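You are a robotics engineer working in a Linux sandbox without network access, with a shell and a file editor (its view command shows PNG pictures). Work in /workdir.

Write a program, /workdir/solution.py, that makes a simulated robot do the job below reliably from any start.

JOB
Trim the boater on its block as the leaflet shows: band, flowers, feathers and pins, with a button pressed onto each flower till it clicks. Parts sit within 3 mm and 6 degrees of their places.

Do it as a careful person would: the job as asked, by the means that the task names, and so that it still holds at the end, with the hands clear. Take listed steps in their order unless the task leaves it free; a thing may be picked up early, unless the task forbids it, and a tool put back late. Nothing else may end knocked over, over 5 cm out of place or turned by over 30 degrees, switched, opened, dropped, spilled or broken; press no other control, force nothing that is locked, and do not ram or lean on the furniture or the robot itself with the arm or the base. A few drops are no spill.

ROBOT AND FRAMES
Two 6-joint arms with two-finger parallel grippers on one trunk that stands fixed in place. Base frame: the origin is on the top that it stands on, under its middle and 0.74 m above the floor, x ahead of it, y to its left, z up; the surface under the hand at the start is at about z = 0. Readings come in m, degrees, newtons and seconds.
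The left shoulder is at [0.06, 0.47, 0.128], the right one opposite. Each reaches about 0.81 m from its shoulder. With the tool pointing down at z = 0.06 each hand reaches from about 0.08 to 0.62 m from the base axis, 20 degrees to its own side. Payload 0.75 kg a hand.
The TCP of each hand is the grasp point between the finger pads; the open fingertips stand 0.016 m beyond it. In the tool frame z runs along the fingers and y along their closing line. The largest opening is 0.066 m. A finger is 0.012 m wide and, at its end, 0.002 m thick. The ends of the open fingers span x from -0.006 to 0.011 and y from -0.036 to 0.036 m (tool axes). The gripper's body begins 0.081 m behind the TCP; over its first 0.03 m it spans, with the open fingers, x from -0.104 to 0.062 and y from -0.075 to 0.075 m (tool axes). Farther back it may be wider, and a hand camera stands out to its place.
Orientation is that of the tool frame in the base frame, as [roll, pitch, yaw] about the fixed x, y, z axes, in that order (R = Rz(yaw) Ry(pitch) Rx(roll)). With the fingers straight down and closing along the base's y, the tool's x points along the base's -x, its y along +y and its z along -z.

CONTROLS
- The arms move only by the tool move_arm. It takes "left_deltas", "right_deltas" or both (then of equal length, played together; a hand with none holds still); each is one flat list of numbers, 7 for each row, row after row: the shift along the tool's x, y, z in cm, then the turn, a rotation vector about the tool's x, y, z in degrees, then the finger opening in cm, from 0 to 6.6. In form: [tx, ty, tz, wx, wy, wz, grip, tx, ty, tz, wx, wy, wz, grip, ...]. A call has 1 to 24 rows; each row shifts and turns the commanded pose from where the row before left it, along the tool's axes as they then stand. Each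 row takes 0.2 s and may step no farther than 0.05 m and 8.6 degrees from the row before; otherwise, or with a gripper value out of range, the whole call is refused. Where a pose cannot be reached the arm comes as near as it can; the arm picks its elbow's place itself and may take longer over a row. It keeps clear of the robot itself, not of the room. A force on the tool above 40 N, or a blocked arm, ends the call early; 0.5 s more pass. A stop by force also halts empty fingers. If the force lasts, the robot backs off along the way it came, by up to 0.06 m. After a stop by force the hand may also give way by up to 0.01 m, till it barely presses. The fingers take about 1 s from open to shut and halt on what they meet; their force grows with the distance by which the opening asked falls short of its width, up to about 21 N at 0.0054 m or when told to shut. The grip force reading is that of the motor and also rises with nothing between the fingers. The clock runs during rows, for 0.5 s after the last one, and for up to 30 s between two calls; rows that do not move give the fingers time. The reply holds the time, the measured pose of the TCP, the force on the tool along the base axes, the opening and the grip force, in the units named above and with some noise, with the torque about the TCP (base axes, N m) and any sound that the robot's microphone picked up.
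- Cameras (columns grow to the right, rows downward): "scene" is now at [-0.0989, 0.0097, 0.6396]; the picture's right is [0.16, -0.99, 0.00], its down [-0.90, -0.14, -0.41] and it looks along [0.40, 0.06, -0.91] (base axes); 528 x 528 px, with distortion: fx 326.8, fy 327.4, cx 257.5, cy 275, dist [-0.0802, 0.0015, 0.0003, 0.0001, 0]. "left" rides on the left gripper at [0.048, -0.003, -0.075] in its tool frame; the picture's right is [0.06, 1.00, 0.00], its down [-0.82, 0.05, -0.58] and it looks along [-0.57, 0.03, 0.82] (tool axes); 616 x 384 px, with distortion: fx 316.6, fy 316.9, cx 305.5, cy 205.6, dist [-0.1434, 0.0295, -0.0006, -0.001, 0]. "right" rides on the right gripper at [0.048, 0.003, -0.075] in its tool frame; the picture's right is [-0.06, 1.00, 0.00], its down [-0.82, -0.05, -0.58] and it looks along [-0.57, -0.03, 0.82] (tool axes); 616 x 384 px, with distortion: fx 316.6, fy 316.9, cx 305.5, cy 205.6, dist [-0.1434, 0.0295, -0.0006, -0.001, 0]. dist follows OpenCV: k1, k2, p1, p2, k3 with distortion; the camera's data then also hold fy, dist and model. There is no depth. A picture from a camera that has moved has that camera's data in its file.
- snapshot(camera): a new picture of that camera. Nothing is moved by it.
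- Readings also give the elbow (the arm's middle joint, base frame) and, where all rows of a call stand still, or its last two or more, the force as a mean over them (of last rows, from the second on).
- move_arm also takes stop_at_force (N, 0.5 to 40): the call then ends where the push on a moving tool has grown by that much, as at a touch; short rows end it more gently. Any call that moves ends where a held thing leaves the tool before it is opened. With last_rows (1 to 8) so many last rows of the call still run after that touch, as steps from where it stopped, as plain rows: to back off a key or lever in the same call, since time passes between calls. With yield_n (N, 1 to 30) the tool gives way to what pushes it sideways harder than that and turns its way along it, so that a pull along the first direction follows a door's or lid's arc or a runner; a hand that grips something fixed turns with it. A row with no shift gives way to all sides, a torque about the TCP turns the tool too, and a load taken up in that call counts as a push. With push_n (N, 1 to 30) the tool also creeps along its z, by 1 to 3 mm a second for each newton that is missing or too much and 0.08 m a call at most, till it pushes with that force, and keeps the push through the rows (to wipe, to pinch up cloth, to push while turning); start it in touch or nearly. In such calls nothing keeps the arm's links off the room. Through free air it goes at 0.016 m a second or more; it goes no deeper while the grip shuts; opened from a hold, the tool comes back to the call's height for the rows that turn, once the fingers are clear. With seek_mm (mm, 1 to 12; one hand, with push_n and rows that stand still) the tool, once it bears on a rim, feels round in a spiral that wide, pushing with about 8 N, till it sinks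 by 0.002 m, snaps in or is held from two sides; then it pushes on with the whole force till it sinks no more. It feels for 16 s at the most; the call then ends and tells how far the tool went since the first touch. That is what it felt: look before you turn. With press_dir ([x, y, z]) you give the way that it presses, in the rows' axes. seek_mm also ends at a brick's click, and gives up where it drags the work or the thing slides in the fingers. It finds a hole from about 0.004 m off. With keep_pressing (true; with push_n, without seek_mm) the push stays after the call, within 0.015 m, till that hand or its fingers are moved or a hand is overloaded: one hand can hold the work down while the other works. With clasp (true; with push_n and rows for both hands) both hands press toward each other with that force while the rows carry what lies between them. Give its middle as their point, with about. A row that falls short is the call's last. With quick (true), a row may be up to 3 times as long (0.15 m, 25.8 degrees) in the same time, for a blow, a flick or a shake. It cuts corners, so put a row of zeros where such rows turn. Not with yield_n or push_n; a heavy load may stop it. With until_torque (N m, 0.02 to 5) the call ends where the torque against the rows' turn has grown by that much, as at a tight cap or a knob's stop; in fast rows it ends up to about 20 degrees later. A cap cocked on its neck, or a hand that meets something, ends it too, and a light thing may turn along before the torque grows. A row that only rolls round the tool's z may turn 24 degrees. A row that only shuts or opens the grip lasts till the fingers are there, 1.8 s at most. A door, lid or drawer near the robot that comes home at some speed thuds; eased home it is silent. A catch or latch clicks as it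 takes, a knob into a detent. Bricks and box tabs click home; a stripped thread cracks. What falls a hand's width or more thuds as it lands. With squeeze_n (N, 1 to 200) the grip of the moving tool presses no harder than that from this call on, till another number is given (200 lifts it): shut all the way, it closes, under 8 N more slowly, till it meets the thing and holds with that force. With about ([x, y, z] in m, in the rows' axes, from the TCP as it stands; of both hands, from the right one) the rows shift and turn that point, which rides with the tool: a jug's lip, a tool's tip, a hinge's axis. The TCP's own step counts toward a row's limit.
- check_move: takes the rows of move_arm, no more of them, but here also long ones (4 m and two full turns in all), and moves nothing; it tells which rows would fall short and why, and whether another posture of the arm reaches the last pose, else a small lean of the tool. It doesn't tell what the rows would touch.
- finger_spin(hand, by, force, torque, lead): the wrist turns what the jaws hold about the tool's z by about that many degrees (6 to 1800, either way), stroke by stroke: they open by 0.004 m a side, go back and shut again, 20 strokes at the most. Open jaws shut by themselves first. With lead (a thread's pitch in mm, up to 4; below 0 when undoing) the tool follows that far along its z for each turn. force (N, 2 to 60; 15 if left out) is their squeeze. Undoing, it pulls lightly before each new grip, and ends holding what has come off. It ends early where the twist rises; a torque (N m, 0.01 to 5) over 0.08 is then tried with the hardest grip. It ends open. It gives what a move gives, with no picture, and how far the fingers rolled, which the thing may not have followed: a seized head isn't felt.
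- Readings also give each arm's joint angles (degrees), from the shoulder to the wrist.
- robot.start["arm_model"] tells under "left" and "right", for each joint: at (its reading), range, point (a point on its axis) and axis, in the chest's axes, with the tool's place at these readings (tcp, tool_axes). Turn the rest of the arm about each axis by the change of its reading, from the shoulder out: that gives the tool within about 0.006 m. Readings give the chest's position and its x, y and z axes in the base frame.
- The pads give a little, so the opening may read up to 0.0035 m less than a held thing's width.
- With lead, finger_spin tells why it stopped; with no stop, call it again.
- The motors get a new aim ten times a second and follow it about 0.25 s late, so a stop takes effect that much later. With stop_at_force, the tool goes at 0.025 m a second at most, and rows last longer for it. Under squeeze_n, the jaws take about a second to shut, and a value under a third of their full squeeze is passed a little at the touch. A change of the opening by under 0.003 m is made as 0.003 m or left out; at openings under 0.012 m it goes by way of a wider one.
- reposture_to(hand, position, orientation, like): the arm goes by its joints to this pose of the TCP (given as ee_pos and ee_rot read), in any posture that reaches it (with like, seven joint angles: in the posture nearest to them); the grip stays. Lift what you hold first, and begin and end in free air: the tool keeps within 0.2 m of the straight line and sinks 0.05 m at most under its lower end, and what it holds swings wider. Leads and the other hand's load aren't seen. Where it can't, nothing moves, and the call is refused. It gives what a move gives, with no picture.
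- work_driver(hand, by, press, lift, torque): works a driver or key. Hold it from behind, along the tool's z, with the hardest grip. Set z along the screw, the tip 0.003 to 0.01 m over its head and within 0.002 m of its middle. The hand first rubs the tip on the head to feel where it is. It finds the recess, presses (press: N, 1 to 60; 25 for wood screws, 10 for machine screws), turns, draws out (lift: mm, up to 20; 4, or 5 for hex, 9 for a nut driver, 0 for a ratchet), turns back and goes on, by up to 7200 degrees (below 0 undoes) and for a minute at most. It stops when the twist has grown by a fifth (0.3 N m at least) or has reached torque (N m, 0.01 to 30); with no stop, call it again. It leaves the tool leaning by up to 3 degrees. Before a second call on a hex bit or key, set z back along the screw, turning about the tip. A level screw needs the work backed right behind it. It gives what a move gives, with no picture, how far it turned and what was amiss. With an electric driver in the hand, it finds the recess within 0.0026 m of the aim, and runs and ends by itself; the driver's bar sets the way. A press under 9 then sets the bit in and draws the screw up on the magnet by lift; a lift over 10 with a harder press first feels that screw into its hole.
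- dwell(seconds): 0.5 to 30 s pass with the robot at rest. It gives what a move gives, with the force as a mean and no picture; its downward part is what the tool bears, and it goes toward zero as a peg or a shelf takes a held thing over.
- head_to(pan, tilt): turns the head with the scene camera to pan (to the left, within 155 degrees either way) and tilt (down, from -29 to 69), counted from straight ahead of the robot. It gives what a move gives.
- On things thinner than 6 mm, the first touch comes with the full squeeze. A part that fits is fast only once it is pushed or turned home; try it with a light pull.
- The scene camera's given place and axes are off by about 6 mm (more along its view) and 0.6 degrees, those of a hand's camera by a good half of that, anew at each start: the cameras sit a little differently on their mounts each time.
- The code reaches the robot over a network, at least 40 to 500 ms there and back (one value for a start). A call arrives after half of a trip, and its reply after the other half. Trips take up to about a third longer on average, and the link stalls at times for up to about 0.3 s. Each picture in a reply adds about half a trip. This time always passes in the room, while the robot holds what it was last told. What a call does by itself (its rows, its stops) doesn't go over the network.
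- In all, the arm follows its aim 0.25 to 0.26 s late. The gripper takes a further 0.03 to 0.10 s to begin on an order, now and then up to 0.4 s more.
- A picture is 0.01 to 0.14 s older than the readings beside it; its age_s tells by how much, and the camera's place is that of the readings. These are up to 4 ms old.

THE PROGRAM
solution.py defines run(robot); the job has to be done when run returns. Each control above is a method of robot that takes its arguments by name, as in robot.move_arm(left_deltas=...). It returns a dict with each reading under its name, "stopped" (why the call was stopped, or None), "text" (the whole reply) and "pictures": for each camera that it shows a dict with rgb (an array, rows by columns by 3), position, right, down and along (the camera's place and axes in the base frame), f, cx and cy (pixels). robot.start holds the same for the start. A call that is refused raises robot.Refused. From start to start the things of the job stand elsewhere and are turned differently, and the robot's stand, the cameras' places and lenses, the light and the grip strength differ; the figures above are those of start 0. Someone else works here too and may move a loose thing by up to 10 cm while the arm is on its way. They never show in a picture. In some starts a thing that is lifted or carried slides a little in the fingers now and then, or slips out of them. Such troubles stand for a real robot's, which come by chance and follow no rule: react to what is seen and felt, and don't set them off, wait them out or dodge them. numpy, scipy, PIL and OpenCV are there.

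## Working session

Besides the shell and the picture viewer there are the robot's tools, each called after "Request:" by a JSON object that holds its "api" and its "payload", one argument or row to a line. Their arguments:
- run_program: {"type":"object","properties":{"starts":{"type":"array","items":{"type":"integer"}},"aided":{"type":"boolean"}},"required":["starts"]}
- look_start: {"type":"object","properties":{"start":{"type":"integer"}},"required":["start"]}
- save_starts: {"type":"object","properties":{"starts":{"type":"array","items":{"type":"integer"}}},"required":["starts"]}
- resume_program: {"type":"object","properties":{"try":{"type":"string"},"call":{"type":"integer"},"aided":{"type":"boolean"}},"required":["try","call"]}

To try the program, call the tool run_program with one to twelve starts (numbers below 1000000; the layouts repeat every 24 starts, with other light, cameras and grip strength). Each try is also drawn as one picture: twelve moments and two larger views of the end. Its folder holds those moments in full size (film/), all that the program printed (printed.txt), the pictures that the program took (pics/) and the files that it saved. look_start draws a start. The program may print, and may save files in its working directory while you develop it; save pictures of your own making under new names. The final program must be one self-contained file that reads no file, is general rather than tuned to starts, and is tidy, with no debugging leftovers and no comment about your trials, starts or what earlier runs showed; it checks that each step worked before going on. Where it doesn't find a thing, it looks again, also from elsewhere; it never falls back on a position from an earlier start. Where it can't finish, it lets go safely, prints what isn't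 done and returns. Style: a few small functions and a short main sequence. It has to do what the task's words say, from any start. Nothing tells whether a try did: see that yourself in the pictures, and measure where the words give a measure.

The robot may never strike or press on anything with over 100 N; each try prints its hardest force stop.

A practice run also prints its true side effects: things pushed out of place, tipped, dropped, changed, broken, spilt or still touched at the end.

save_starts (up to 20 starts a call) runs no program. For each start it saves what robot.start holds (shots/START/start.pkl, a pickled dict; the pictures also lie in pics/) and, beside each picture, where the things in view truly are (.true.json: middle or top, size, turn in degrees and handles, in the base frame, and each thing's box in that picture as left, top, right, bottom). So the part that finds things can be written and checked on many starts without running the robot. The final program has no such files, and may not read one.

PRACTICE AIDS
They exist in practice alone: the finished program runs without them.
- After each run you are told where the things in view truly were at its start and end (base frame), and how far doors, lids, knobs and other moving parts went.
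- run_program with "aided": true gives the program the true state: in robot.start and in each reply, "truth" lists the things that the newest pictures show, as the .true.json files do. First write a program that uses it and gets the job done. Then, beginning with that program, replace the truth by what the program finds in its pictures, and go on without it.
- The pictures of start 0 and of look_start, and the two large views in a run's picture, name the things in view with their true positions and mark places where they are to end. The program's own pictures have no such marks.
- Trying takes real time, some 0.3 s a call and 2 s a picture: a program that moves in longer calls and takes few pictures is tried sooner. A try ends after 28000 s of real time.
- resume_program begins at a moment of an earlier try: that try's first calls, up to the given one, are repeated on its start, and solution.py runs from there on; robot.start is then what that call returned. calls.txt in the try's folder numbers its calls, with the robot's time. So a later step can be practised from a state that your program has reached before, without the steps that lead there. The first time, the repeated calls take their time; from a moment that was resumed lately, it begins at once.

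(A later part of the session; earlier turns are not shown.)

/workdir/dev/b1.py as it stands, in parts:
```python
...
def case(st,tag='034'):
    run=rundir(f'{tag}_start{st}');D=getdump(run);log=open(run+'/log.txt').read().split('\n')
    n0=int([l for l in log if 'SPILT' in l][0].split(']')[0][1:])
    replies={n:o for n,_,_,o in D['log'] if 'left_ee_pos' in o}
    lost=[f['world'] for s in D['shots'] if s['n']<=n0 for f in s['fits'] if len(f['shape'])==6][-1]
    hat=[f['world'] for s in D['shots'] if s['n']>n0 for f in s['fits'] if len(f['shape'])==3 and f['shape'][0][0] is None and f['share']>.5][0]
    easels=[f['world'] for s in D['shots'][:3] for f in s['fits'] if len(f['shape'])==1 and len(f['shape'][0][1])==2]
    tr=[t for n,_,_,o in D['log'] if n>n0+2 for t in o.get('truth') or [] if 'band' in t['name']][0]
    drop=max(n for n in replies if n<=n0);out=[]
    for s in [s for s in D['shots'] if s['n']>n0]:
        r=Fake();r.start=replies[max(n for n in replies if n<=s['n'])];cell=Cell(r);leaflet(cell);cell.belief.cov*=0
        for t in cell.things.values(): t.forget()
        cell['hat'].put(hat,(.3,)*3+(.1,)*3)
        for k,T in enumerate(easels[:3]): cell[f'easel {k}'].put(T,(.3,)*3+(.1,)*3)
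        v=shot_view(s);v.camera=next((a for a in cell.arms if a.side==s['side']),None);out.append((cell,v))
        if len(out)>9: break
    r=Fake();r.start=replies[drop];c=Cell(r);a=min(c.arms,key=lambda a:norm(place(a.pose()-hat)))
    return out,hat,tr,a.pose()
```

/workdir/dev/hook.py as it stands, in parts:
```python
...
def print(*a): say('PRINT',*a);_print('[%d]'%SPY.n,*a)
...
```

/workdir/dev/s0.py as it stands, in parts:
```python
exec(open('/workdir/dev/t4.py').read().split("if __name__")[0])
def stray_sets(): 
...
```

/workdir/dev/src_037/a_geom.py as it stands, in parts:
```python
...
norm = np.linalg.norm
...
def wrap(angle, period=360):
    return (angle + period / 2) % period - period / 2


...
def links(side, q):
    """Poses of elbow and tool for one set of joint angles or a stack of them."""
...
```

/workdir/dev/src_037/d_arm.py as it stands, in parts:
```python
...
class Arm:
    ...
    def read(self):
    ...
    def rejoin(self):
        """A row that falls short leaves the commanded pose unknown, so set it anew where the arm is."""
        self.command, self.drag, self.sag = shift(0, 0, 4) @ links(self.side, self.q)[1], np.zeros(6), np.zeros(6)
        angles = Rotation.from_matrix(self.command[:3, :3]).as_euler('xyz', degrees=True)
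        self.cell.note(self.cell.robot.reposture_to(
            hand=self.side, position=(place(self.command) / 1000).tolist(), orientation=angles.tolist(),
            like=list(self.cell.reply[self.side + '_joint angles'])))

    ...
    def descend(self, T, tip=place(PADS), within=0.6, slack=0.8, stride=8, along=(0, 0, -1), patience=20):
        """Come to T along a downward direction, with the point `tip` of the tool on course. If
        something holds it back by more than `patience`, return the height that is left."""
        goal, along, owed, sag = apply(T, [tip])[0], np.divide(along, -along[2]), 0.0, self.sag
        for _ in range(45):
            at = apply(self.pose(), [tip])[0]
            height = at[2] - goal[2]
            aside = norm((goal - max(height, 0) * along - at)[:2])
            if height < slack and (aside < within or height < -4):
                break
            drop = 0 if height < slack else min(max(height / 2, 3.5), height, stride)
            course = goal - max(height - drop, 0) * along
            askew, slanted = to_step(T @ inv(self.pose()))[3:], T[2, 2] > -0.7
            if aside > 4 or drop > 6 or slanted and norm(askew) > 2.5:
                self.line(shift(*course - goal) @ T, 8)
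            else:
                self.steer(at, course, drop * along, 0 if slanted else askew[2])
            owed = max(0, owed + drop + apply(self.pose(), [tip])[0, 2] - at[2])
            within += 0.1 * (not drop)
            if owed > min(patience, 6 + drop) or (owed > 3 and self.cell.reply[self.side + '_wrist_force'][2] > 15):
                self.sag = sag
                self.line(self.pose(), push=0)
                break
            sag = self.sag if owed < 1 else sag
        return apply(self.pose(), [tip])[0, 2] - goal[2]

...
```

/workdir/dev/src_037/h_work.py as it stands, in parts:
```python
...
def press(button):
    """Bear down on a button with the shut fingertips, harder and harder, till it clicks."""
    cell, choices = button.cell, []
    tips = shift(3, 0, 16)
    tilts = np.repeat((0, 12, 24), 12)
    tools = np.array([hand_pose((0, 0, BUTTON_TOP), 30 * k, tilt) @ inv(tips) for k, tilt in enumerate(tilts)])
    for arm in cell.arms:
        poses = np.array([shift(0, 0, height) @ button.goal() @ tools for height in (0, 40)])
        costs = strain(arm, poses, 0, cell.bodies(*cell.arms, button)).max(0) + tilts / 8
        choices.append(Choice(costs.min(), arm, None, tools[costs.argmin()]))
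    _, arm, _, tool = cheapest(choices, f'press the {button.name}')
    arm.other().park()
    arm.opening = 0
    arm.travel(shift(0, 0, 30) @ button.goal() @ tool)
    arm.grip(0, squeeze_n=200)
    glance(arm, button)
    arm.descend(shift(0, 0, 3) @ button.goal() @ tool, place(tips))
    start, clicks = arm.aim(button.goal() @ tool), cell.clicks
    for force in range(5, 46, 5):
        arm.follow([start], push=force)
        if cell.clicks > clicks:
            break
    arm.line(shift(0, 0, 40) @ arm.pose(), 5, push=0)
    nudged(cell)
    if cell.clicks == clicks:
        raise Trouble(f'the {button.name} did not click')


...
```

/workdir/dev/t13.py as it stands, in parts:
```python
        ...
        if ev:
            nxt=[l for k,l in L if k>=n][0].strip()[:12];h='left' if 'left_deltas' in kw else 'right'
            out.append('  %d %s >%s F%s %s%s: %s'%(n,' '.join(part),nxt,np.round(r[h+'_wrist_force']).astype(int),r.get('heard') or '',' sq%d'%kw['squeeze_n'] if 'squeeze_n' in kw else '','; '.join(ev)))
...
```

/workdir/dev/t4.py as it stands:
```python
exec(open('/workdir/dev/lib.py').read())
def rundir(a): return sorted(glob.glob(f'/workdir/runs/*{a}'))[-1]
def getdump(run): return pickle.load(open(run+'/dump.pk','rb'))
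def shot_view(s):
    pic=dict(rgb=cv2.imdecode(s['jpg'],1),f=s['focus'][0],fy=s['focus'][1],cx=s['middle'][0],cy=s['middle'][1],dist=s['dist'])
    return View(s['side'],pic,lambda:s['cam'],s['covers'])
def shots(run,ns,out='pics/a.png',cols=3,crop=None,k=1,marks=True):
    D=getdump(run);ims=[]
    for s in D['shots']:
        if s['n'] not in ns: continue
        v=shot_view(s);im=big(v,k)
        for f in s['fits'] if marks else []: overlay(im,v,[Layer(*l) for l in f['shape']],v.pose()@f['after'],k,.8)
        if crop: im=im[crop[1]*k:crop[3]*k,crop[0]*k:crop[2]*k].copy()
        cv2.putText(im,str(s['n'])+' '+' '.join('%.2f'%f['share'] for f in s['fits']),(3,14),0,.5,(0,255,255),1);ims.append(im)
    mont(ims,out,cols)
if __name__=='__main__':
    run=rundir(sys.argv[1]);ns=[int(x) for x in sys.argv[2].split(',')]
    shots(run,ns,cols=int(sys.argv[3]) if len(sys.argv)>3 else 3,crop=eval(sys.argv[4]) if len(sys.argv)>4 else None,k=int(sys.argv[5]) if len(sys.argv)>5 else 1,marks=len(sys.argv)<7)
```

View /workdir/pics/a.png

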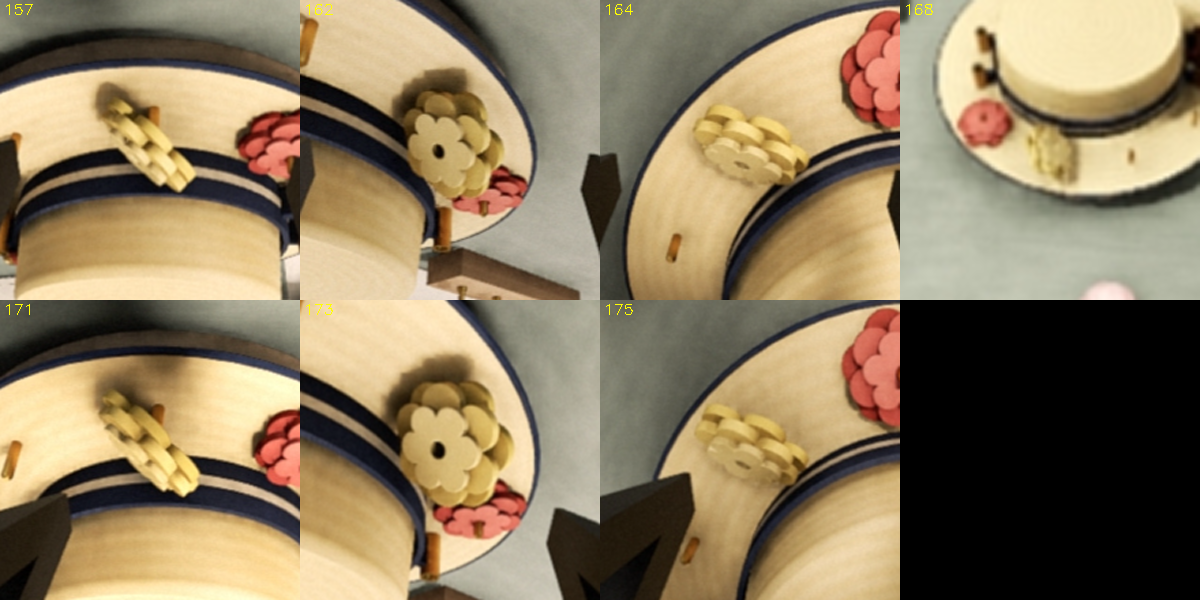

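```bash
cd /workdir && cat > dev/p1.py <<'E'
exec(open('/workdir/dev/t4.py').read().split("if __name__")[0])
def presses(run):
    D=getdump(run);L=open(run+'/log.txt').read().split('\n');log={n:(name,kw,o) for n,name,kw,o in D['log']}
    for k,l in enumerate(L):
        if ' pressed' in l or 'did not click' in l or ('PRINT' in l and 'passed its limit' in l):
            n1=int(l[1:].split(']')[0]);g=[x for x in L[:k] if 'descend' in x][-1];n0=int(g[1:].split(']')[0]);gl=[x for x in L[:k] if 'glance' in x][-1]
            side='left' if 'left_deltas' in log[n0][1] else 'right';col=gl.split('flower')[0].split()[-1]
            yield n0,n1,side,col,log,float(g.split('left')[1].split()[0]),g
def tr(o,key,near=None):
    c=[t for t in o.get('truth') or [] if key in t['name']]
    if near is not None: c.sort(key=lambda t:norm(np.subtract(t['centre'],near)))
    return c[0] if c else None
if __name__=='__main__':
  for run in sorted(glob.glob('runs/%s*'%sys.argv[1])):
    for n0,n1,side,col,log,_,g in presses(run):
        F=[tr(log[n][2],col+' felt') for n in range(n0,n1+1)];F=[f for f in F if f]
        B=[tr(log[n][2],'button',F[0]['centre']) for n in range(n0,n1+1)]
        print(run[-3:],n0,side[0],col[:3],'tilt %d'%np.degrees(np.arccos(-links(side,np.delete(log[n0][2][side+'_joint angles'],2))[1][2,2])),'yaw',*['%d'%wrap(f['yaw']-F[0]['yaw']) for f in F],'| Fz',*['%d'%log[n][2][side+'_wrist_force'][2] for n in range(n0,n1+1)],'| z',B[0]['centre'][2],B[-1] and B[-1]['centre'][2],'move',np.subtract(F[-1]['centre'],F[0]['centre'])[:2]*1e3)
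E
python3 dev/p1.py 037
```

```text
132 249 l red tilt 2 yaw 0 0 0 0 0 0 | Fz 2 8 12 16 23 -4 | z 0.045 0.044 move [0. 0.]
132 301 r yel tilt 1 yaw 0 0 0 0 0 0 0 0 | Fz 1 9 14 16 20 24 30 -4 | z 0.045 0.044 move [0. 0.]
132 356 r pin tilt 1 yaw 0 0 0 0 0 0 | Fz 2 14 14 16 23 -4 | z 0.045 0.044 move [0. 0.]
133 320 r red tilt 4 yaw 0 0 0 0 0 0 0 0 | Fz 0 1 8 11 15 20 31 -4 | z 0.045 0.044 move [0. 0.]
133 399 l yel tilt 4 yaw 0 0 0 0 0 | Fz 0 11 15 17 -4 | z 0.045 0.044 move [0. 0.]
133 477 r pin tilt 3 yaw 0 0 0 0 0 0 0 | Fz 1 9 12 19 22 27 -4 | z 0.045 0.044 move [0. 0.]
133 552 r blu tilt 4 yaw 0 0 0 | Fz 3 13 -5 | z 0.045 0.044 move [0. 0.]
134 325 l red tilt 3 yaw 0 0 0 0 0 | Fz 3 10 10 14 -5 | z 0.045 0.044 move [0. 0.]
134 395 r yel tilt 3 yaw 0 0 0 0 0 0 0 | Fz 1 1 6 13 17 23 -3 | z 0.045 0.044 move [0. 0.]
134 445 r pin tilt 2 yaw 0 0 0 0 0 0 0 | Fz 2 10 12 16 21 25 -5 | z 0.045 0.044 move [0. 0.]
134 510 r blu tilt 3 yaw 0 0 0 0 0 | Fz 3 11 15 17 -5 | z 0.045 0.044 move [0. 1.]
135 312 l red tilt 2 yaw 0 0 0 0 0 0 0 0 | Fz 2 11 16 18 20 21 30 -3 | z 0.045 0.044 move [0. 0.]
135 371 r yel tilt 1 yaw 0 0 0 0 0 0 0 0 | Fz 0 7 14 16 18 23 29 -4 | z 0.045 0.044 move [0. 0.]
135 430 r pin tilt 1 yaw 0 0 0 0 0 | Fz 3 13 16 19 -5 | z 0.045 0.044 move [0. 0.]
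135 475 r blu tilt 1 yaw 0 0 0 0 0 | Fz 1 9 12 16 -5 | z 0.045 0.044 move [0. 0.]
136 280 l red tilt 2 yaw 0 0 0 0 0 0 0 0 0 | Fz 0 9 12 17 19 23 26 30 -5 | z 0.045 0.044 move [0. 0.]
136 337 r yel tilt 1 yaw 0 0 0 0 1 1 1 | Fz 2 6 11 16 18 24 -3 | z 0.045 0.044 move [0. 0.]
136 392 r pin tilt 1 yaw 0 0 0 0 0 0 | Fz 1 10 16 18 23 -5 | z 0.045 0.044 move [0. 0.]
136 487 r blu tilt 0 yaw 0 0 0 0 0 | Fz 3 10 19 20 -4 | z 0.045 0.044 move [0. 0.]
137 325 l red tilt 1 yaw 0 0 0 0 0 0 0 0 | Fz 4 13 14 18 22 26 31 -5 | z 0.045 0.044 move [0. 0.]
137 386 r yel tilt 1 yaw 0 0 0 0 0 0 0 | Fz -2 11 16 21 24 34 -4 | z 0.045 0.044 move [0. 0.]
137 458 r pin tilt 1 yaw 0 0 0 0 0 0 0 0 | Fz 2 13 17 21 21 27 29 -5 | z 0.045 0.044 move [0. 0.]
137 526 r blu tilt 1 yaw 0 0 0 0 0 0 | Fz 0 3 10 15 17 -5 | z 0.045 0.044 move [0. 0.]
139 369 l red tilt 1 yaw 0 0 -28 | Fz 1 11 3 | z 0.045 0.045 move [3. 1.]
139 416 l red tilt 1 yaw 0 0 -94 -94 -94 -94 | Fz 3 13 17 17 19 -5 | z 0.045 0.044 move [0. 0.]
139 473 r yel tilt 2 yaw 0 0 0 0 0 0 0 0 0 | Fz 0 2 7 9 14 15 20 22 -4 | z 0.045 0.044 move [ 0. -1.]
139 595 r pin tilt 1 yaw 0 0 0 0 0 0 0 0 | Fz 2 9 11 11 12 19 23 -4 | z 0.045 0.044 move [0. 0.]
139 661 r blu tilt 2 yaw 0 0 0 0 0 0 | Fz 0 10 17 17 23 -5 | z 0.045 0.044 move [0. 0.]
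140 289 l red tilt 4 yaw 0 0 0 0 | Fz 3 10 15 -5 | z 0.045 0.044 move [0. 0.]
140 336 l yel tilt 4 yaw 0 0 0 0 | Fz 2 10 15 -4 | z 0.045 0.044 move [0. 0.]
140 437 r blu tilt 1 yaw 0 0 0 0 0 0 0 | Fz 3 14 13 18 22 29 -4 | z 0.045 0.044 move [0. 0.]
141 308 l red tilt 1 yaw 0 0 0 | Fz 4 11 -5 | z 0.045 0.044 move [0. 0.]
141 413 r yel tilt 2 yaw 0 0 0 0 0 0 0 | Fz -1 2 5 13 15 19 -3 | z 0.045 0.044 move [0. 0.]
141 461 r pin tilt 1 yaw 0 0 0 0 0 0 | Fz 3 9 12 17 19 -5 | z 0.045 0.044 move [0. 0.]
141 521 r blu tilt 2 yaw 0 0 0 0 0 0 0 | Fz 2 12 13 18 20 28 -5 | z 0.045 0.044 move [0. 0.]
```

```bash
cd /workdir && wc -l src/*.py && cat src/a_geom.py src/b_vision.py src/c_shapes.py
```

```text
  109 src/a_geom.py
  219 src/b_vision.py
  148 src/c_shapes.py
  339 src/d_arm.py
  194 src/e_survey.py
  155 src/f_parts.py
  128 src/f_strays.py
  143 src/g_plan.py
  488 src/h_work.py
 1923 total
"""Trim a boater as its leaflet shows: band, flowers, press buttons, pins, feathers.

Lengths are in millimetres, angles in degrees, poses are 4 x 4 matrices. The arms' readings
are some degrees off, so every picture is used to refine one joint estimate of the arms' errors
and of the parts' poses, by laying the parts' known outlines on the edges in the picture.
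"""
from collections import namedtuple
from contextlib import suppress
from functools import partial
from operator import itemgetter

import cv2
import numpy as np
from scipy.spatial import ConvexHull
from scipy.spatial.transform import Rotation

norm = np.linalg.norm
inv = np.linalg.inv
rng = np.random.default_rng(0)


# ---------------------------------------------------------------- geometry

def shift(x=0.0, y=0.0, z=0.0):
    T = np.eye(4)
    T[:3, 3] = x, y, z
    return T


def turn(axis, degrees):
    """Rotation about 'x', 'y' or 'z'; an array of angles gives a stack of poses."""
    i, j = {'x': (1, 2), 'y': (2, 0), 'z': (0, 1)}[axis]
    a = np.radians(degrees)
    T = np.tile(np.eye(4), np.shape(a) + (1, 1))
    T[..., i, i] = T[..., j, j] = np.cos(a)
    T[..., j, i], T[..., i, j] = np.sin(a), -np.sin(a)
    return T


def from_step(step):
    """Pose from a shift and a rotation vector."""
    T = shift(*step[:3])
    T[:3, :3] = cv2.Rodrigues(np.radians(step[3:]).astype(float))[0]
    return T


def to_step(T):
    return np.r_[T[:3, 3], Rotation.from_matrix(T[:3, :3]).as_rotvec(degrees=True)]


def apply(T, points):
    return np.asarray(points) @ np.swapaxes(T[..., :3, :3], -1, -2) + T[..., None, :3, 3]


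def place(T):
    return T[..., :3, 3]


def heading(T):
    return np.degrees(np.arctan2(T[1, 0], T[0, 0]))


def wrap(angle, period=360):
    return (angle + period / 2) % period - period / 2


def hand_pose(point, yaw, tilt=0.0, roll=0.0):
    """Fingers down, then swung by tilt toward yaw; at roll 0 the camera trails behind them."""
    return shift(*point) @ turn('z', yaw) @ turn('y', 180 - tilt) @ turn('z', roll)


# ---------------------------------------------------------------- kinematics

SIDE = {'left': 1, 'right': -1}
JOINT_RANGE = np.array([[-170, 170], [-100, 66], [18, 172], [-170, 170], [12, 122], [-170, 170]])
UPPER_ARM, FOREARM, HAND = np.hypot(59.5, 300), 300.0, 200.0


def shoulder(side):
    return shift(60, 470 * SIDE[side], 128)


def links(side, q):
    """Poses of elbow and tool for one set of joint angles or a stack of them."""
    q = np.asarray(q).T
    elbow = (shoulder(side) @ turn('z', q[0]) @ turn('y', q[1]) @ shift(59.5, 0, 300)
             @ turn('y', q[2] - 90))
    wrist = elbow @ shift(FOREARM) @ turn('x', q[3]) @ turn('y', q[4]) @ turn('x', q[5])
    return elbow, wrist @ shift(HAND) @ turn('y', 90)


def joints(side, T):
    """Joint angles for one tool pose or a stack; out of reach they are those of the stretched arm."""
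    w = place(T) - HAND * T[..., :3, 2] - place(shoulder(side))
    d, a, b = norm(w, axis=-1), UPPER_ARM, FOREARM
    at_shoulder, at_elbow = np.degrees(np.arccos(np.clip(
        [(a * a + d * d - b * b) / (2 * a * d), (a * a + b * b - d * d) / (2 * a * b)], -1, 1)))
    waist = np.degrees(np.arctan2(w[..., 1], w[..., 0]))
    lift = 78.78 - np.degrees(np.arcsin(w[..., 2] / d)) - at_shoulder
    bend = 191.22 - at_elbow
    M = np.moveaxis(turn('y', 90 - lift - bend) @ turn('z', -waist) @ T @ turn('y', -90), (-2, -1), (0, 1))
    wrist = np.arctan2([M[1, 0], np.hypot(M[1, 0], M[2, 0]), M[0, 1]], [-M[2, 0], M[0, 0], M[0, 2]])
    return np.stack([waist, lift, bend, *np.degrees(wrist)], -1)


def joint_margin(q):
    return np.minimum(q - JOINT_RANGE[:, 0], JOINT_RANGE[:, 1] - q).min(-1)


# ---------------------------------------------------------------- estimation

class Belief:
    """A joint Gaussian over named blocks of small corrections."""

    def __init__(self):
        self.mean, self.cov, self.slots = np.zeros(0), np.zeros((0, 0)), {}

    def __getitem__(self, name):
        return self.mean[self.slots[name]]

    def fade(self, name, sigma, keep=0.0):
        """Add a block, or let it drift: it keeps that share and tends to a spread of sigma."""
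        if name not in self.slots:
            self.slots[name] = np.arange(len(sigma)) + len(self.mean)
            self.mean, self.cov = np.pad(self.mean, (0, len(sigma))), np.pad(self.cov, (0, len(sigma)))
        k = self.slots[name]
        self.mean[k] *= keep
        self.cov[k] *= keep
        self.cov[:, k] *= keep
        self.cov[k, k] += np.square(sigma) * (1 - keep * keep)

    def loosen(self, name, sigma):
        k = self.slots[name]
        self.cov[k, k] += np.square(sigma)

    def slope(self, pose):
        """pose() and its derivative by every correction, as steps in its own frame."""
        T, J = pose(), np.zeros((6, len(self.mean)))
        back = inv(T)
        for k in range(len(self.mean)):
            self.mean[k] += 1e-3
            D = back @ pose()
            self.mean[k] -= 1e-3
            J[:, k] = np.r_[place(D), np.degrees([D[2, 1], D[0, 2], D[1, 0]])] / 1e-3
        return T, J


class View:
    """A picture, with a function that gives its camera's believed pose."""

    def __init__(self, camera, picture, pose, covers=()):
        self.camera = camera
        self.rgb, self.pose, self.covers = picture['rgb'].astype(np.float32), pose, covers
        self.focus = np.array([picture['f'], picture.get('fy', picture['f'])])
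        self.middle = np.array([picture['cx'], picture['cy']])
        self.dist = np.array(picture.get('dist', np.zeros(5)), float)
        self.size = np.array(self.rgb.shape[1::-1])

    def pixels(self, points):
        """Pixels of points that are given in the camera's frame."""
        xy = np.clip(points[..., :2] / np.maximum(points[..., 2:], 1), -1.6, 1.6)
        k1, k2, p1, p2 = self.dist[:4]
        r2 = (xy * xy).sum(-1, keepdims=True)
        xy = xy * (1 + k1 * r2 + k2 * r2 * r2 + 2 * (xy @ [p2, p1])[..., None]) + r2 * [p2, p1]
        return xy * self.focus + self.middle

    def project(self, points):
        return self.pixels(apply(inv(self.pose()), points))

    def on_plane(self, pixels, height):
        """The points at that height which show at these pixels."""
        xy = (np.reshape(pixels, (-1, 1, 2)) - self.middle) / self.focus
        xy = cv2.undistortPoints(xy, np.eye(3), self.dist)[:, 0]
        T = self.pose()
        rays = np.c_[xy, np.ones(len(xy))] @ T[:3, :3].T
        return place(T) + rays * (height - T[2, 3]) / np.minimum(rays[:, 2:], -1e-3)

    def colours(self, pixels):
        p = pixels.astype(np.float32)
        return cv2.remap(self.rgb, p[..., 0], p[..., 1], cv2.INTER_LINEAR, borderMode=cv2.BORDER_REPLICATE)


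# A shape is a list of layers, the foremost first. A layer is the union of convex pieces (point
# clouds) or, if it is a hole, what they have in common. tint is a colour direction, or either of
# two, in which its inside outshines its outside; or ANY; or HIDES, if it only covers those behind.
# A layer that is nearly round is not trusted to tell the yaw.
Layer = namedtuple('Layer', 'tint pieces hole round', defaults=[False, False])
Outline = namedtuple('Outline', 'points normals tints layers')
ANY, HIDES = (0, 0, 0), None


def silhouette(piece):
    """Corners of a convex piece's silhouette (camera frame) and its sides' outward normals."""
    piece = piece[piece[:, 2] > 10]
    xy = (piece[:, :2] / piece[:, 2:]).astype(np.float32)
    order = cv2.convexHull(xy, returnPoints=False)[:, 0] if len(xy) > 2 else []
    if len(order) < 3:
        return None
    corners = piece[np.r_[order, order[0]]]
    flat = corners[:, :2] / corners[:, 2:]
    sides = np.diff(flat, axis=0)
    lengths = norm(sides, axis=1) + 1e-12
    return corners, flat, sides[:, ::-1] * [1, -1] / lengths[:, None], lengths


def outside(hull, points):
    """How far points lie outside a silhouette, in focal lengths."""
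    _, flat, normals, _ = hull
    return (points[:, :2] / points[:, 2:] @ normals.T - (flat[:-1] * normals).sum(1)).max(1)


def outline(view, shape, T):
    """Points along the edges of a shape that has the pose T in the camera's frame, as far as
    neither the shape itself nor the view's covers hide them."""
    pixel = 1 / view.focus[0]
    front, found = [h for h in map(silhouette, view.covers) if h], []
    for number, layer in enumerate(shape):
        hulls = [h for h in (silhouette(apply(T, p)) for p in layer.pieces) if h]
        for hull in hulls if layer.tint is not HIDES else ():
            corners, _, normals, lengths = hull
            arc = np.r_[0, np.cumsum(lengths)]
            count = int(np.clip(arc[-1] / (4 * pixel), 10, 3000))
            along = np.interp((np.arange(count) + 0.5) / count * arc[-1], arc, np.arange(len(arc)))
            k = along.astype(int)
            points = corners[k] + (along - k)[:, None] * (corners[k + 1] - corners[k])
            shown = np.flatnonzero((abs(view.pixels(points) - view.size / 2) < view.size / 2 - 4).all(1))
            shown = shown[::1 + len(shown) // 150]
            points, k, seen = points[shown], k[shown], np.full(len(shown), True)
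            for other in front:
                seen &= outside(other, points) > 2.5 * pixel
            for other in hulls:
                if other is not hull:
                    seen &= outside(other, points) * (-1 if layer.hole else 1) > 0.5 * pixel
            found.append((points[seen], normals[k][seen], np.broadcast_to(layer.tint, (seen.sum(), 2, 3)),
                          np.full(seen.sum(), number)))
        front += [] if layer.hole else hulls
    return Outline(*map(np.concatenate, zip(*found))) if found else Outline([], [], [], [])


def contrast(inside, beyond, tints):
    """Strength of the edges between these colours, relative to their brightness."""
    step = inside - beyond
    signed = (step[..., None, :] * tints).sum(-1).max(-1)
    strength = np.where(tints.any((-2, -1)), signed, norm(step, axis=-1) / np.sqrt(3))
    return strength / (20 + (inside + beyond).mean(-1) / 2)


def edge_offsets(view, edges, reach):
    """Distance along each normal to the best edge within reach pixels, and its strength."""
    steps = np.arange(-reach - 1.5, reach + 1.6, 0.5)
    across = view.pixels(edges.points)[:, None] + steps[:, None] * edges.normals[:, None]
    sideways = edges.normals[:, None, ::-1] * [1, -1]
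    profile = sum(view.colours(across + k * sideways) for k in (-1, 0, 1)) / 3
    mean = profile.mean(1, keepdims=True)
    half = (profile[:, :-4] - profile[:, 4:]) / 2
    strength, steps = contrast(mean + half, mean - half, edges.tints[:, None]), steps[2:-2]
    before, here, after = strength[:, :-2], strength[:, 1:-1], strength[:, 2:]
    peaks = np.where((here >= before) & (here > after), here, 0)
    best = np.arange(len(peaks)), np.argmax(peaks * np.exp(-(steps[1:-1] / reach) ** 2), 1)
    curve = np.minimum(before - 2 * here + after, -1e-9)[best]
    return steps[1:-1][best[1]] + np.clip(0.25 * (before - after)[best] / curve, -0.5, 0.5), peaks[best]


def edge_scores(view, at, out, tints):
    """How much, up to 1, these pixels look like edges that run square to `out`."""
    along = out[:, ::-1] * [1, -1]
    score = contrast(view.colours(at - out), view.colours(at + out), tints)
    score -= contrast(view.colours(at - along), view.colours(at + along), np.array([ANY]))
    return np.clip(score / 0.25, -0.2, 1)


def best_shift(view, edges, spread):
    """The shift in the picture, of that covariance, that puts an outline on the most edges; and its score."""
    reach = np.clip(3 * np.sqrt(np.diag(spread)), 2, 60)
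    grid = np.stack(np.meshgrid(*(np.arange(-r, r + 1, 1.5) for r in reach)), -1).reshape(-1, 2)
    points, normals, tints, _ = (field[::1 + len(field) // 90] for field in edges)
    score = edge_scores(view, view.pixels(points) + grid[:, None], 1.5 * normals, tints).mean(1)
    score -= 0.006 * (grid @ inv(spread + np.eye(2)) * grid).sum(1)
    return grid[score.argmax()], score.max()


def pixel_slopes(view, points, T):
    """Derivatives of the points' pixels by a step of the pose T that carries them."""
    steps = [T @ from_step(1e-2 * unit) @ inv(T) for unit in np.eye(6)]
    return np.stack([view.pixels(apply(S, points)) - view.pixels(points) for S in steps], -1) / 1e-2


def fit(belief, view, shape, pose, least=0.5, hidden=None):
    """Lay a shape, believed at pose(), on the picture and return the share of its outline that
    was found. The belief is updated only if that share is at least `least`."""
    def relative():
        return inv(view.pose()) @ pose()

    prior, share = belief.mean.copy(), 0.0
    for stage, reach in enumerate((None, 10, 10, 7, 5, 3.5, 2.5, 2)):
        T, J = belief.slope(relative) if stage in (0, 3) else (relative(), J)
        edges = outline(view, shape, T)
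        if hidden and len(edges.points):
            seen = ~hidden(apply(view.pose(), edges.points), place(view.pose()))
            edges = Outline(*(field[seen] for field in edges))
        if len(edges.points) < 8:
            share = 0.0
            break
        slopes, spread = pixel_slopes(view, edges.points, T), J @ belief.cov @ J.T
        slopes[np.array([layer.round for layer in shape])[edges.layers], :, 5] = 0
        if reach is None:
            A = slopes.mean(0)
            W, miss = np.eye(2), best_shift(view, edges, A @ spread @ A.T)[0]
        else:
            A = (edges.normals[:, :, None] * slopes).sum(1)
            reach = min(reach, 2 + 3 * np.sqrt((A @ spread * A).sum(1).max()))
            miss, strength = edge_offsets(view, edges, np.ceil(2 * reach) / 2)
            weight = np.clip(strength / 0.1 - 0.3, 0, 1) / (1 + (2 * miss / reach) ** 2) ** 2
            share = np.mean((strength > 0.05) & (abs(miss) < 1.2))
            W = np.diag(weight * min(1, 40 / len(miss)) / 0.4 ** 2)
            for number in set(edges.layers):    # blur makes a whole layer look a little fat or thin
                w = W @ (edges.layers == number)
                W = W - np.outer(w, w) / (w[edges.layers == number].sum() + 1 / 0.3 ** 2)
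        gain = belief.cov @ J.T @ inv(np.eye(6) + A.T @ W @ A @ spread) @ A.T @ W
        belief.mean = prior + gain @ (miss + A @ J @ (belief.mean - prior))
    if share < least or not share:
        belief.mean = prior
    else:
        cov = belief.cov - gain @ A @ J @ belief.cov
        belief.cov = (cov + cov.T) / 2
    return share


# ---------------------------------------------------------------- shapes

def oval(a, b, z, x=0.0, y=0.0):
    t = np.linspace(0, 2 * np.pi, int(10 * np.sqrt(max(a, b))) + 4, endpoint=False)
    return np.c_[x + a * np.cos(t), y + b * np.sin(t), np.full(len(t), z)]


def drum(a, b, bottom, top):
    return np.vstack([oval(a, b, bottom), oval(a, b, top)])


def lathe(*profile, x=0.0, y=0.0):
    """A round piece from pairs of radius and height."""
    return np.vstack([oval(r, r, z, x, y) for r, z in profile])


def block(x, y, z, pitch=1e3):
    """A grid of points that fills the box with these ranges."""
    axes = [np.linspace(a, b, int(abs(b - a) / pitch) + 2) for a, b in (x, y, z)]
    return np.unique(np.stack(np.meshgrid(*axes), -1).reshape(-1, 3), axis=0)


def petals(at, radius, turned, *heights):
    angles = np.radians(np.arange(0, 360, 60) + turned)
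    return [oval(0.85 * at, 0.85 * at, heights[0])] + [
        lathe(*((radius, z) for z in heights), x=at * np.cos(a), y=at * np.sin(a)) for a in angles]


def vane(*stations):
    """A stretch of a feather, from pairs of half width and height; it curves toward y."""
    return np.array([(x, 1.5 + (z - 25) / 47 + ((z - 25) / 42) ** 2 + y, z)
                     for w, z in stations for x in (w, -w) for y in (1.05, -1.05)])


def squashed(shape, direction, ratio):
    S = np.eye(3) + (ratio - 1) * np.outer(direction, direction)
    return [layer._replace(pieces=[piece @ S for piece in layer.pieces]) for layer in shape]


class Solid:
    """A convex obstacle, the hull of some points."""

    def __init__(self, points):
        faces = np.unique(ConvexHull(points).equations[:, :3].round(1), axis=0)
        normals = np.vstack([faces, np.delete(block((-1, 1), (-1, 1), (-1, 1), 2), 13, 0)])
        self.points, self.normals = points, normals / norm(normals, axis=1, keepdims=True)
        self.offsets = (points @ self.normals.T).max(0)
        self.middle = (points.min(0) + points.max(0)) / 2
        self.radius = norm(points - self.middle, axis=1).max()

    def distance(self, points):
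        return (points @ self.normals.T - self.offsets).max(-1)


def solids(*clouds):
    return [Solid(cloud) for cloud in clouds]


BRIGHT, DARK = (1 / 3,) * 3, (-1 / 3,) * 3
GILT, NAVY = ((0, 0, -1), (0.7, 0, -0.7)), np.array([DARK, (-0.3, -0.5, 0.8)])

# The hat's frame lies on the table, x away from the robot. Each flower's colour names its peg.
BRIM_TOP, PEG_TOP, CROWN_TOP = 25.0, 44.3, 88.0
PEGS = {'red': (-60.6, 88.3), 'yellow': (-95.7, 34.2), 'pink': (-95.7, -34.2), 'blue': (-60.6, -88.3)}
CROWN = np.vstack([oval(70, 80, BRIM_TOP), oval(68, 78, 82), oval(65, 75, CROWN_TOP)])
HAT_SOLIDS = solids(drum(127, 137, 21, BRIM_TOP - 1), drum(115, 125, 0, 21), CROWN,
                    *(lathe((3, BRIM_TOP), (3, PEG_TOP), x=x, y=y) for x, y in PEGS.values()))

# The band's x points at its bow. Pins and feathers have their origin where they rest on a rim.
BAND_TOP = 26.0
BOW_TUBES, PLAIN_TUBES = ([(x, y, BAND_TOP) for y in (19, -19)] for x in (94.5, -94.5))
BOW, LUGS = block((82, 108), (-33, 33), (0, BAND_TOP)), block((-101, -82), (-25, 25), (0, BAND_TOP))
WALL, KNOT = np.vstack([oval(83, 73, z)[::3] for z in (3, 13, 23)]), block((90, 104), (-28, 28), (8, 22), 10)
BAND = [Layer(DARK, [oval(3.85, 3.85, z, x, y) for x, y, z in BOW_TUBES + PLAIN_TUBES]),
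        Layer(ANY, [oval(5.6, 5.6, z, x, y) for x, y, z in BOW_TUBES + PLAIN_TUBES]),
        Layer(ANY, [lathe((5.6, 0.2), (5.6, z - 1), x=x, y=y) for x, y, z in PLAIN_TUBES]),
        Layer(HIDES, [BOW]),
        Layer(-NAVY, [oval(81.5, 71.45, BAND_TOP + 0.1), oval(81.5, 71.45, 0.7)], hole=True, round=True),
        Layer(NAVY, [drum(84.45, 74.2, 0.7, BAND_TOP + 0.1)], round=True)]
FLOWER_TOP, BUTTON_TOP = 11.0, 14.0
FLOWER = [Layer(DARK, [oval(3.1, 3.1, FLOWER_TOP)]), Layer(ANY, petals(10.2, 5.6, 0, FLOWER_TOP)),
          Layer(ANY, petals(13.7, 8, 30, 8.1)), Layer(ANY, petals(14.8, 8.6, 0, 4, 0))]
FLOWER_BACK = [Layer(DARK, [oval(3.1, 3.1, 0)]), FLOWER[3], FLOWER[2]]
FLOWER_FACE = lathe((8, 11), (12, 11), (16, 8), (20, 4))
BUTTON = [Layer(GILT, [lathe((8.3, 0), (8.7, 4), (8.85, 8), (8, 11), (5, 13.4), (1, BUTTON_TOP))])]
BUTTON_BACK = [Layer(DARK, [oval(3.2, 3.2, 0)]), Layer(ANY, [oval(8.3, 8.3, 0)]), *BUTTON]
SHAFT_LENGTH = 21.0
SHAFT = lathe((1, -SHAFT_LENGTH), (2, -18), (2, 0))
PEARL = lathe(*((7.4 * np.cos(t), 33.2 + 8.4 * np.sin(t)) for t in np.linspace(-1.4, 1.4, 11)))
PIN = [Layer(ANY, [PEARL]), Layer(GILT, [lathe((2.9, 0), (2.9, 28)), lathe((4.9, 0), (4.9, 2.6))]),
       Layer(ANY, [SHAFT])]
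FERRULE = lathe((5.1, 0), (5.1, 19.8), (2.5, 24.2))
VANE = [vane((0.4, 25), (4.7, 31), (8.2, 37), (11.5, 49), (12.3, 62)),
        vane((12.3, 62), (10.4, 78), (5.8, 93), (1, 103))]
PLUMES = {colour: [Layer(DARK, [FERRULE]), Layer((tint, DARK), VANE), Layer(ANY, [SHAFT])]
          for colour, tint in (('green', (-0.5, 1, -0.5)), ('purple', (0.5, -1, 0.5)))}

# The holder's x points from its feathers to its pins.
HOLDER_TOP = 28.0
HOLES = {'green feather': -75, 'purple feather': -25, 'first pin': 25, 'second pin': 75}
HOLDER_BLOCK = block((-100, 100), (-25, 25), (0, HOLDER_TOP))
HOLDER = [Layer(((1.5, -1, -0.5), np.divide(BRIGHT, 2)), [HOLDER_BLOCK])]

# A leaflet stands on an easel, whose frame lies at the board's foot; the board leans toward x.
EASEL_WIDTH, EASEL_DEPTH = 420.0, 193.0
BOARD = apply(turn('y', 30), block((-2, 2), (-210, 210), (0, 306)))
FOOT = block((0, EASEL_DEPTH), (-210, 210), (0, 3))
RIBS = [np.array([[x, y + dy, z] for x, z in ((0, 0), (185, 0), (110, 190)) for dy in (-4, 4)]) for y in (-127, 127)]
EASEL = [Layer(ANY, [BOARD, FOOT])]
EASEL_SOLIDS = solids(np.vstack([BOARD, apply(turn('y', 30), block((24, 24), (-210, 210), (14, 250)))]), FOOT, *RIBS)


def hat_shape(bare_pegs):
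    pegs = [lathe((2.4, BRIM_TOP), (2.4, PEG_TOP - 2.4), (1.7, PEG_TOP - 0.7), (0.3, PEG_TOP), x=x, y=y)
            for x, y in bare_pegs]
    return [Layer(HIDES, [CROWN]), Layer(GILT, pegs), Layer((1, 0, 0), [oval(125.1, 135, BRIM_TOP)], round=True)]


# The gripper in the tool's frame. A finger's y counts outward from its pad.
PADS = shift(3, 0, 10)
FINGER_TIP = np.array([[13.9, 16.7, -16], [8.14, 0.13, 16.4], [-1.85, -0.12, 15.3], [-13.4, 3.1, -16]])
FINGER_ROOT = np.array([FINGER_TIP[0], FINGER_TIP[3], [14, 0, -16], [18, 24, -30], [18, 48, -30],
                        [25, 48, -60], [25, 0, -60], [-24, 3, -45], [-24, 48, -45]])
FINGER_SLICES = [block((np.interp(z, (-80, -16, 16), (-25, -13.5, -2.5)), np.interp(z, (-80, -16, 16), (25, 14, 8.5))),
                       (0, np.interp(z, (-80, -30, -16, 16), (26, 24, 17, 2))), (z, z), 14)
                 for z in (16, 8, 0, -8, -16, -28, -42, -58, -74)]
FINGER = np.vstack(FINGER_SLICES)
HOUSING = [block((-32, 32), (-75, 75), (-111, -81), 26), block((-104, -32), (-38, 38), (-140, -96), 26),
           block((35, 64), (-22, 22), (-110, -66), 23), block((-35, 35), (-35, 35), (-230, -140), 46)]
FINGER_SOLIDS, HAND_SOLIDS = solids(np.vstack(FINGER_SLICES[:5]), np.vstack(FINGER_SLICES[4:])), solids(*HOUSING)
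FOREARM_SOLIDS = solids(block((-40, 340), (-40, 40), (-40, 40)))
UPPER_ARM_SOLIDS = solids(block((-100, 0), (-40, 40), (-300, 40)))
STAND_SOLIDS = solids(drum(48, 48, 0, 30), block((-28, 28), (-28, 28), (0, 700)), block((-130, 0), (-30, 30), (500, 700)), *(
    piece + [60, y, 0] for y in (470, -470) for piece in (drum(103, 103, 0, 125), drum(55, 55, 0, 190))))


def finger_frames(width):
    return [np.diag([1.0, sign, 1, 1]) @ shift(0, width / 2) for sign in (1, -1)]


def both_fingers(points, width):
    return [apply(T, points) for T in finger_frames(width)]


def finger_shape(width):
    return [Layer(HIDES, both_fingers(FINGER_ROOT, width)), Layer(DARK, both_fingers(FINGER_TIP, width))]
```

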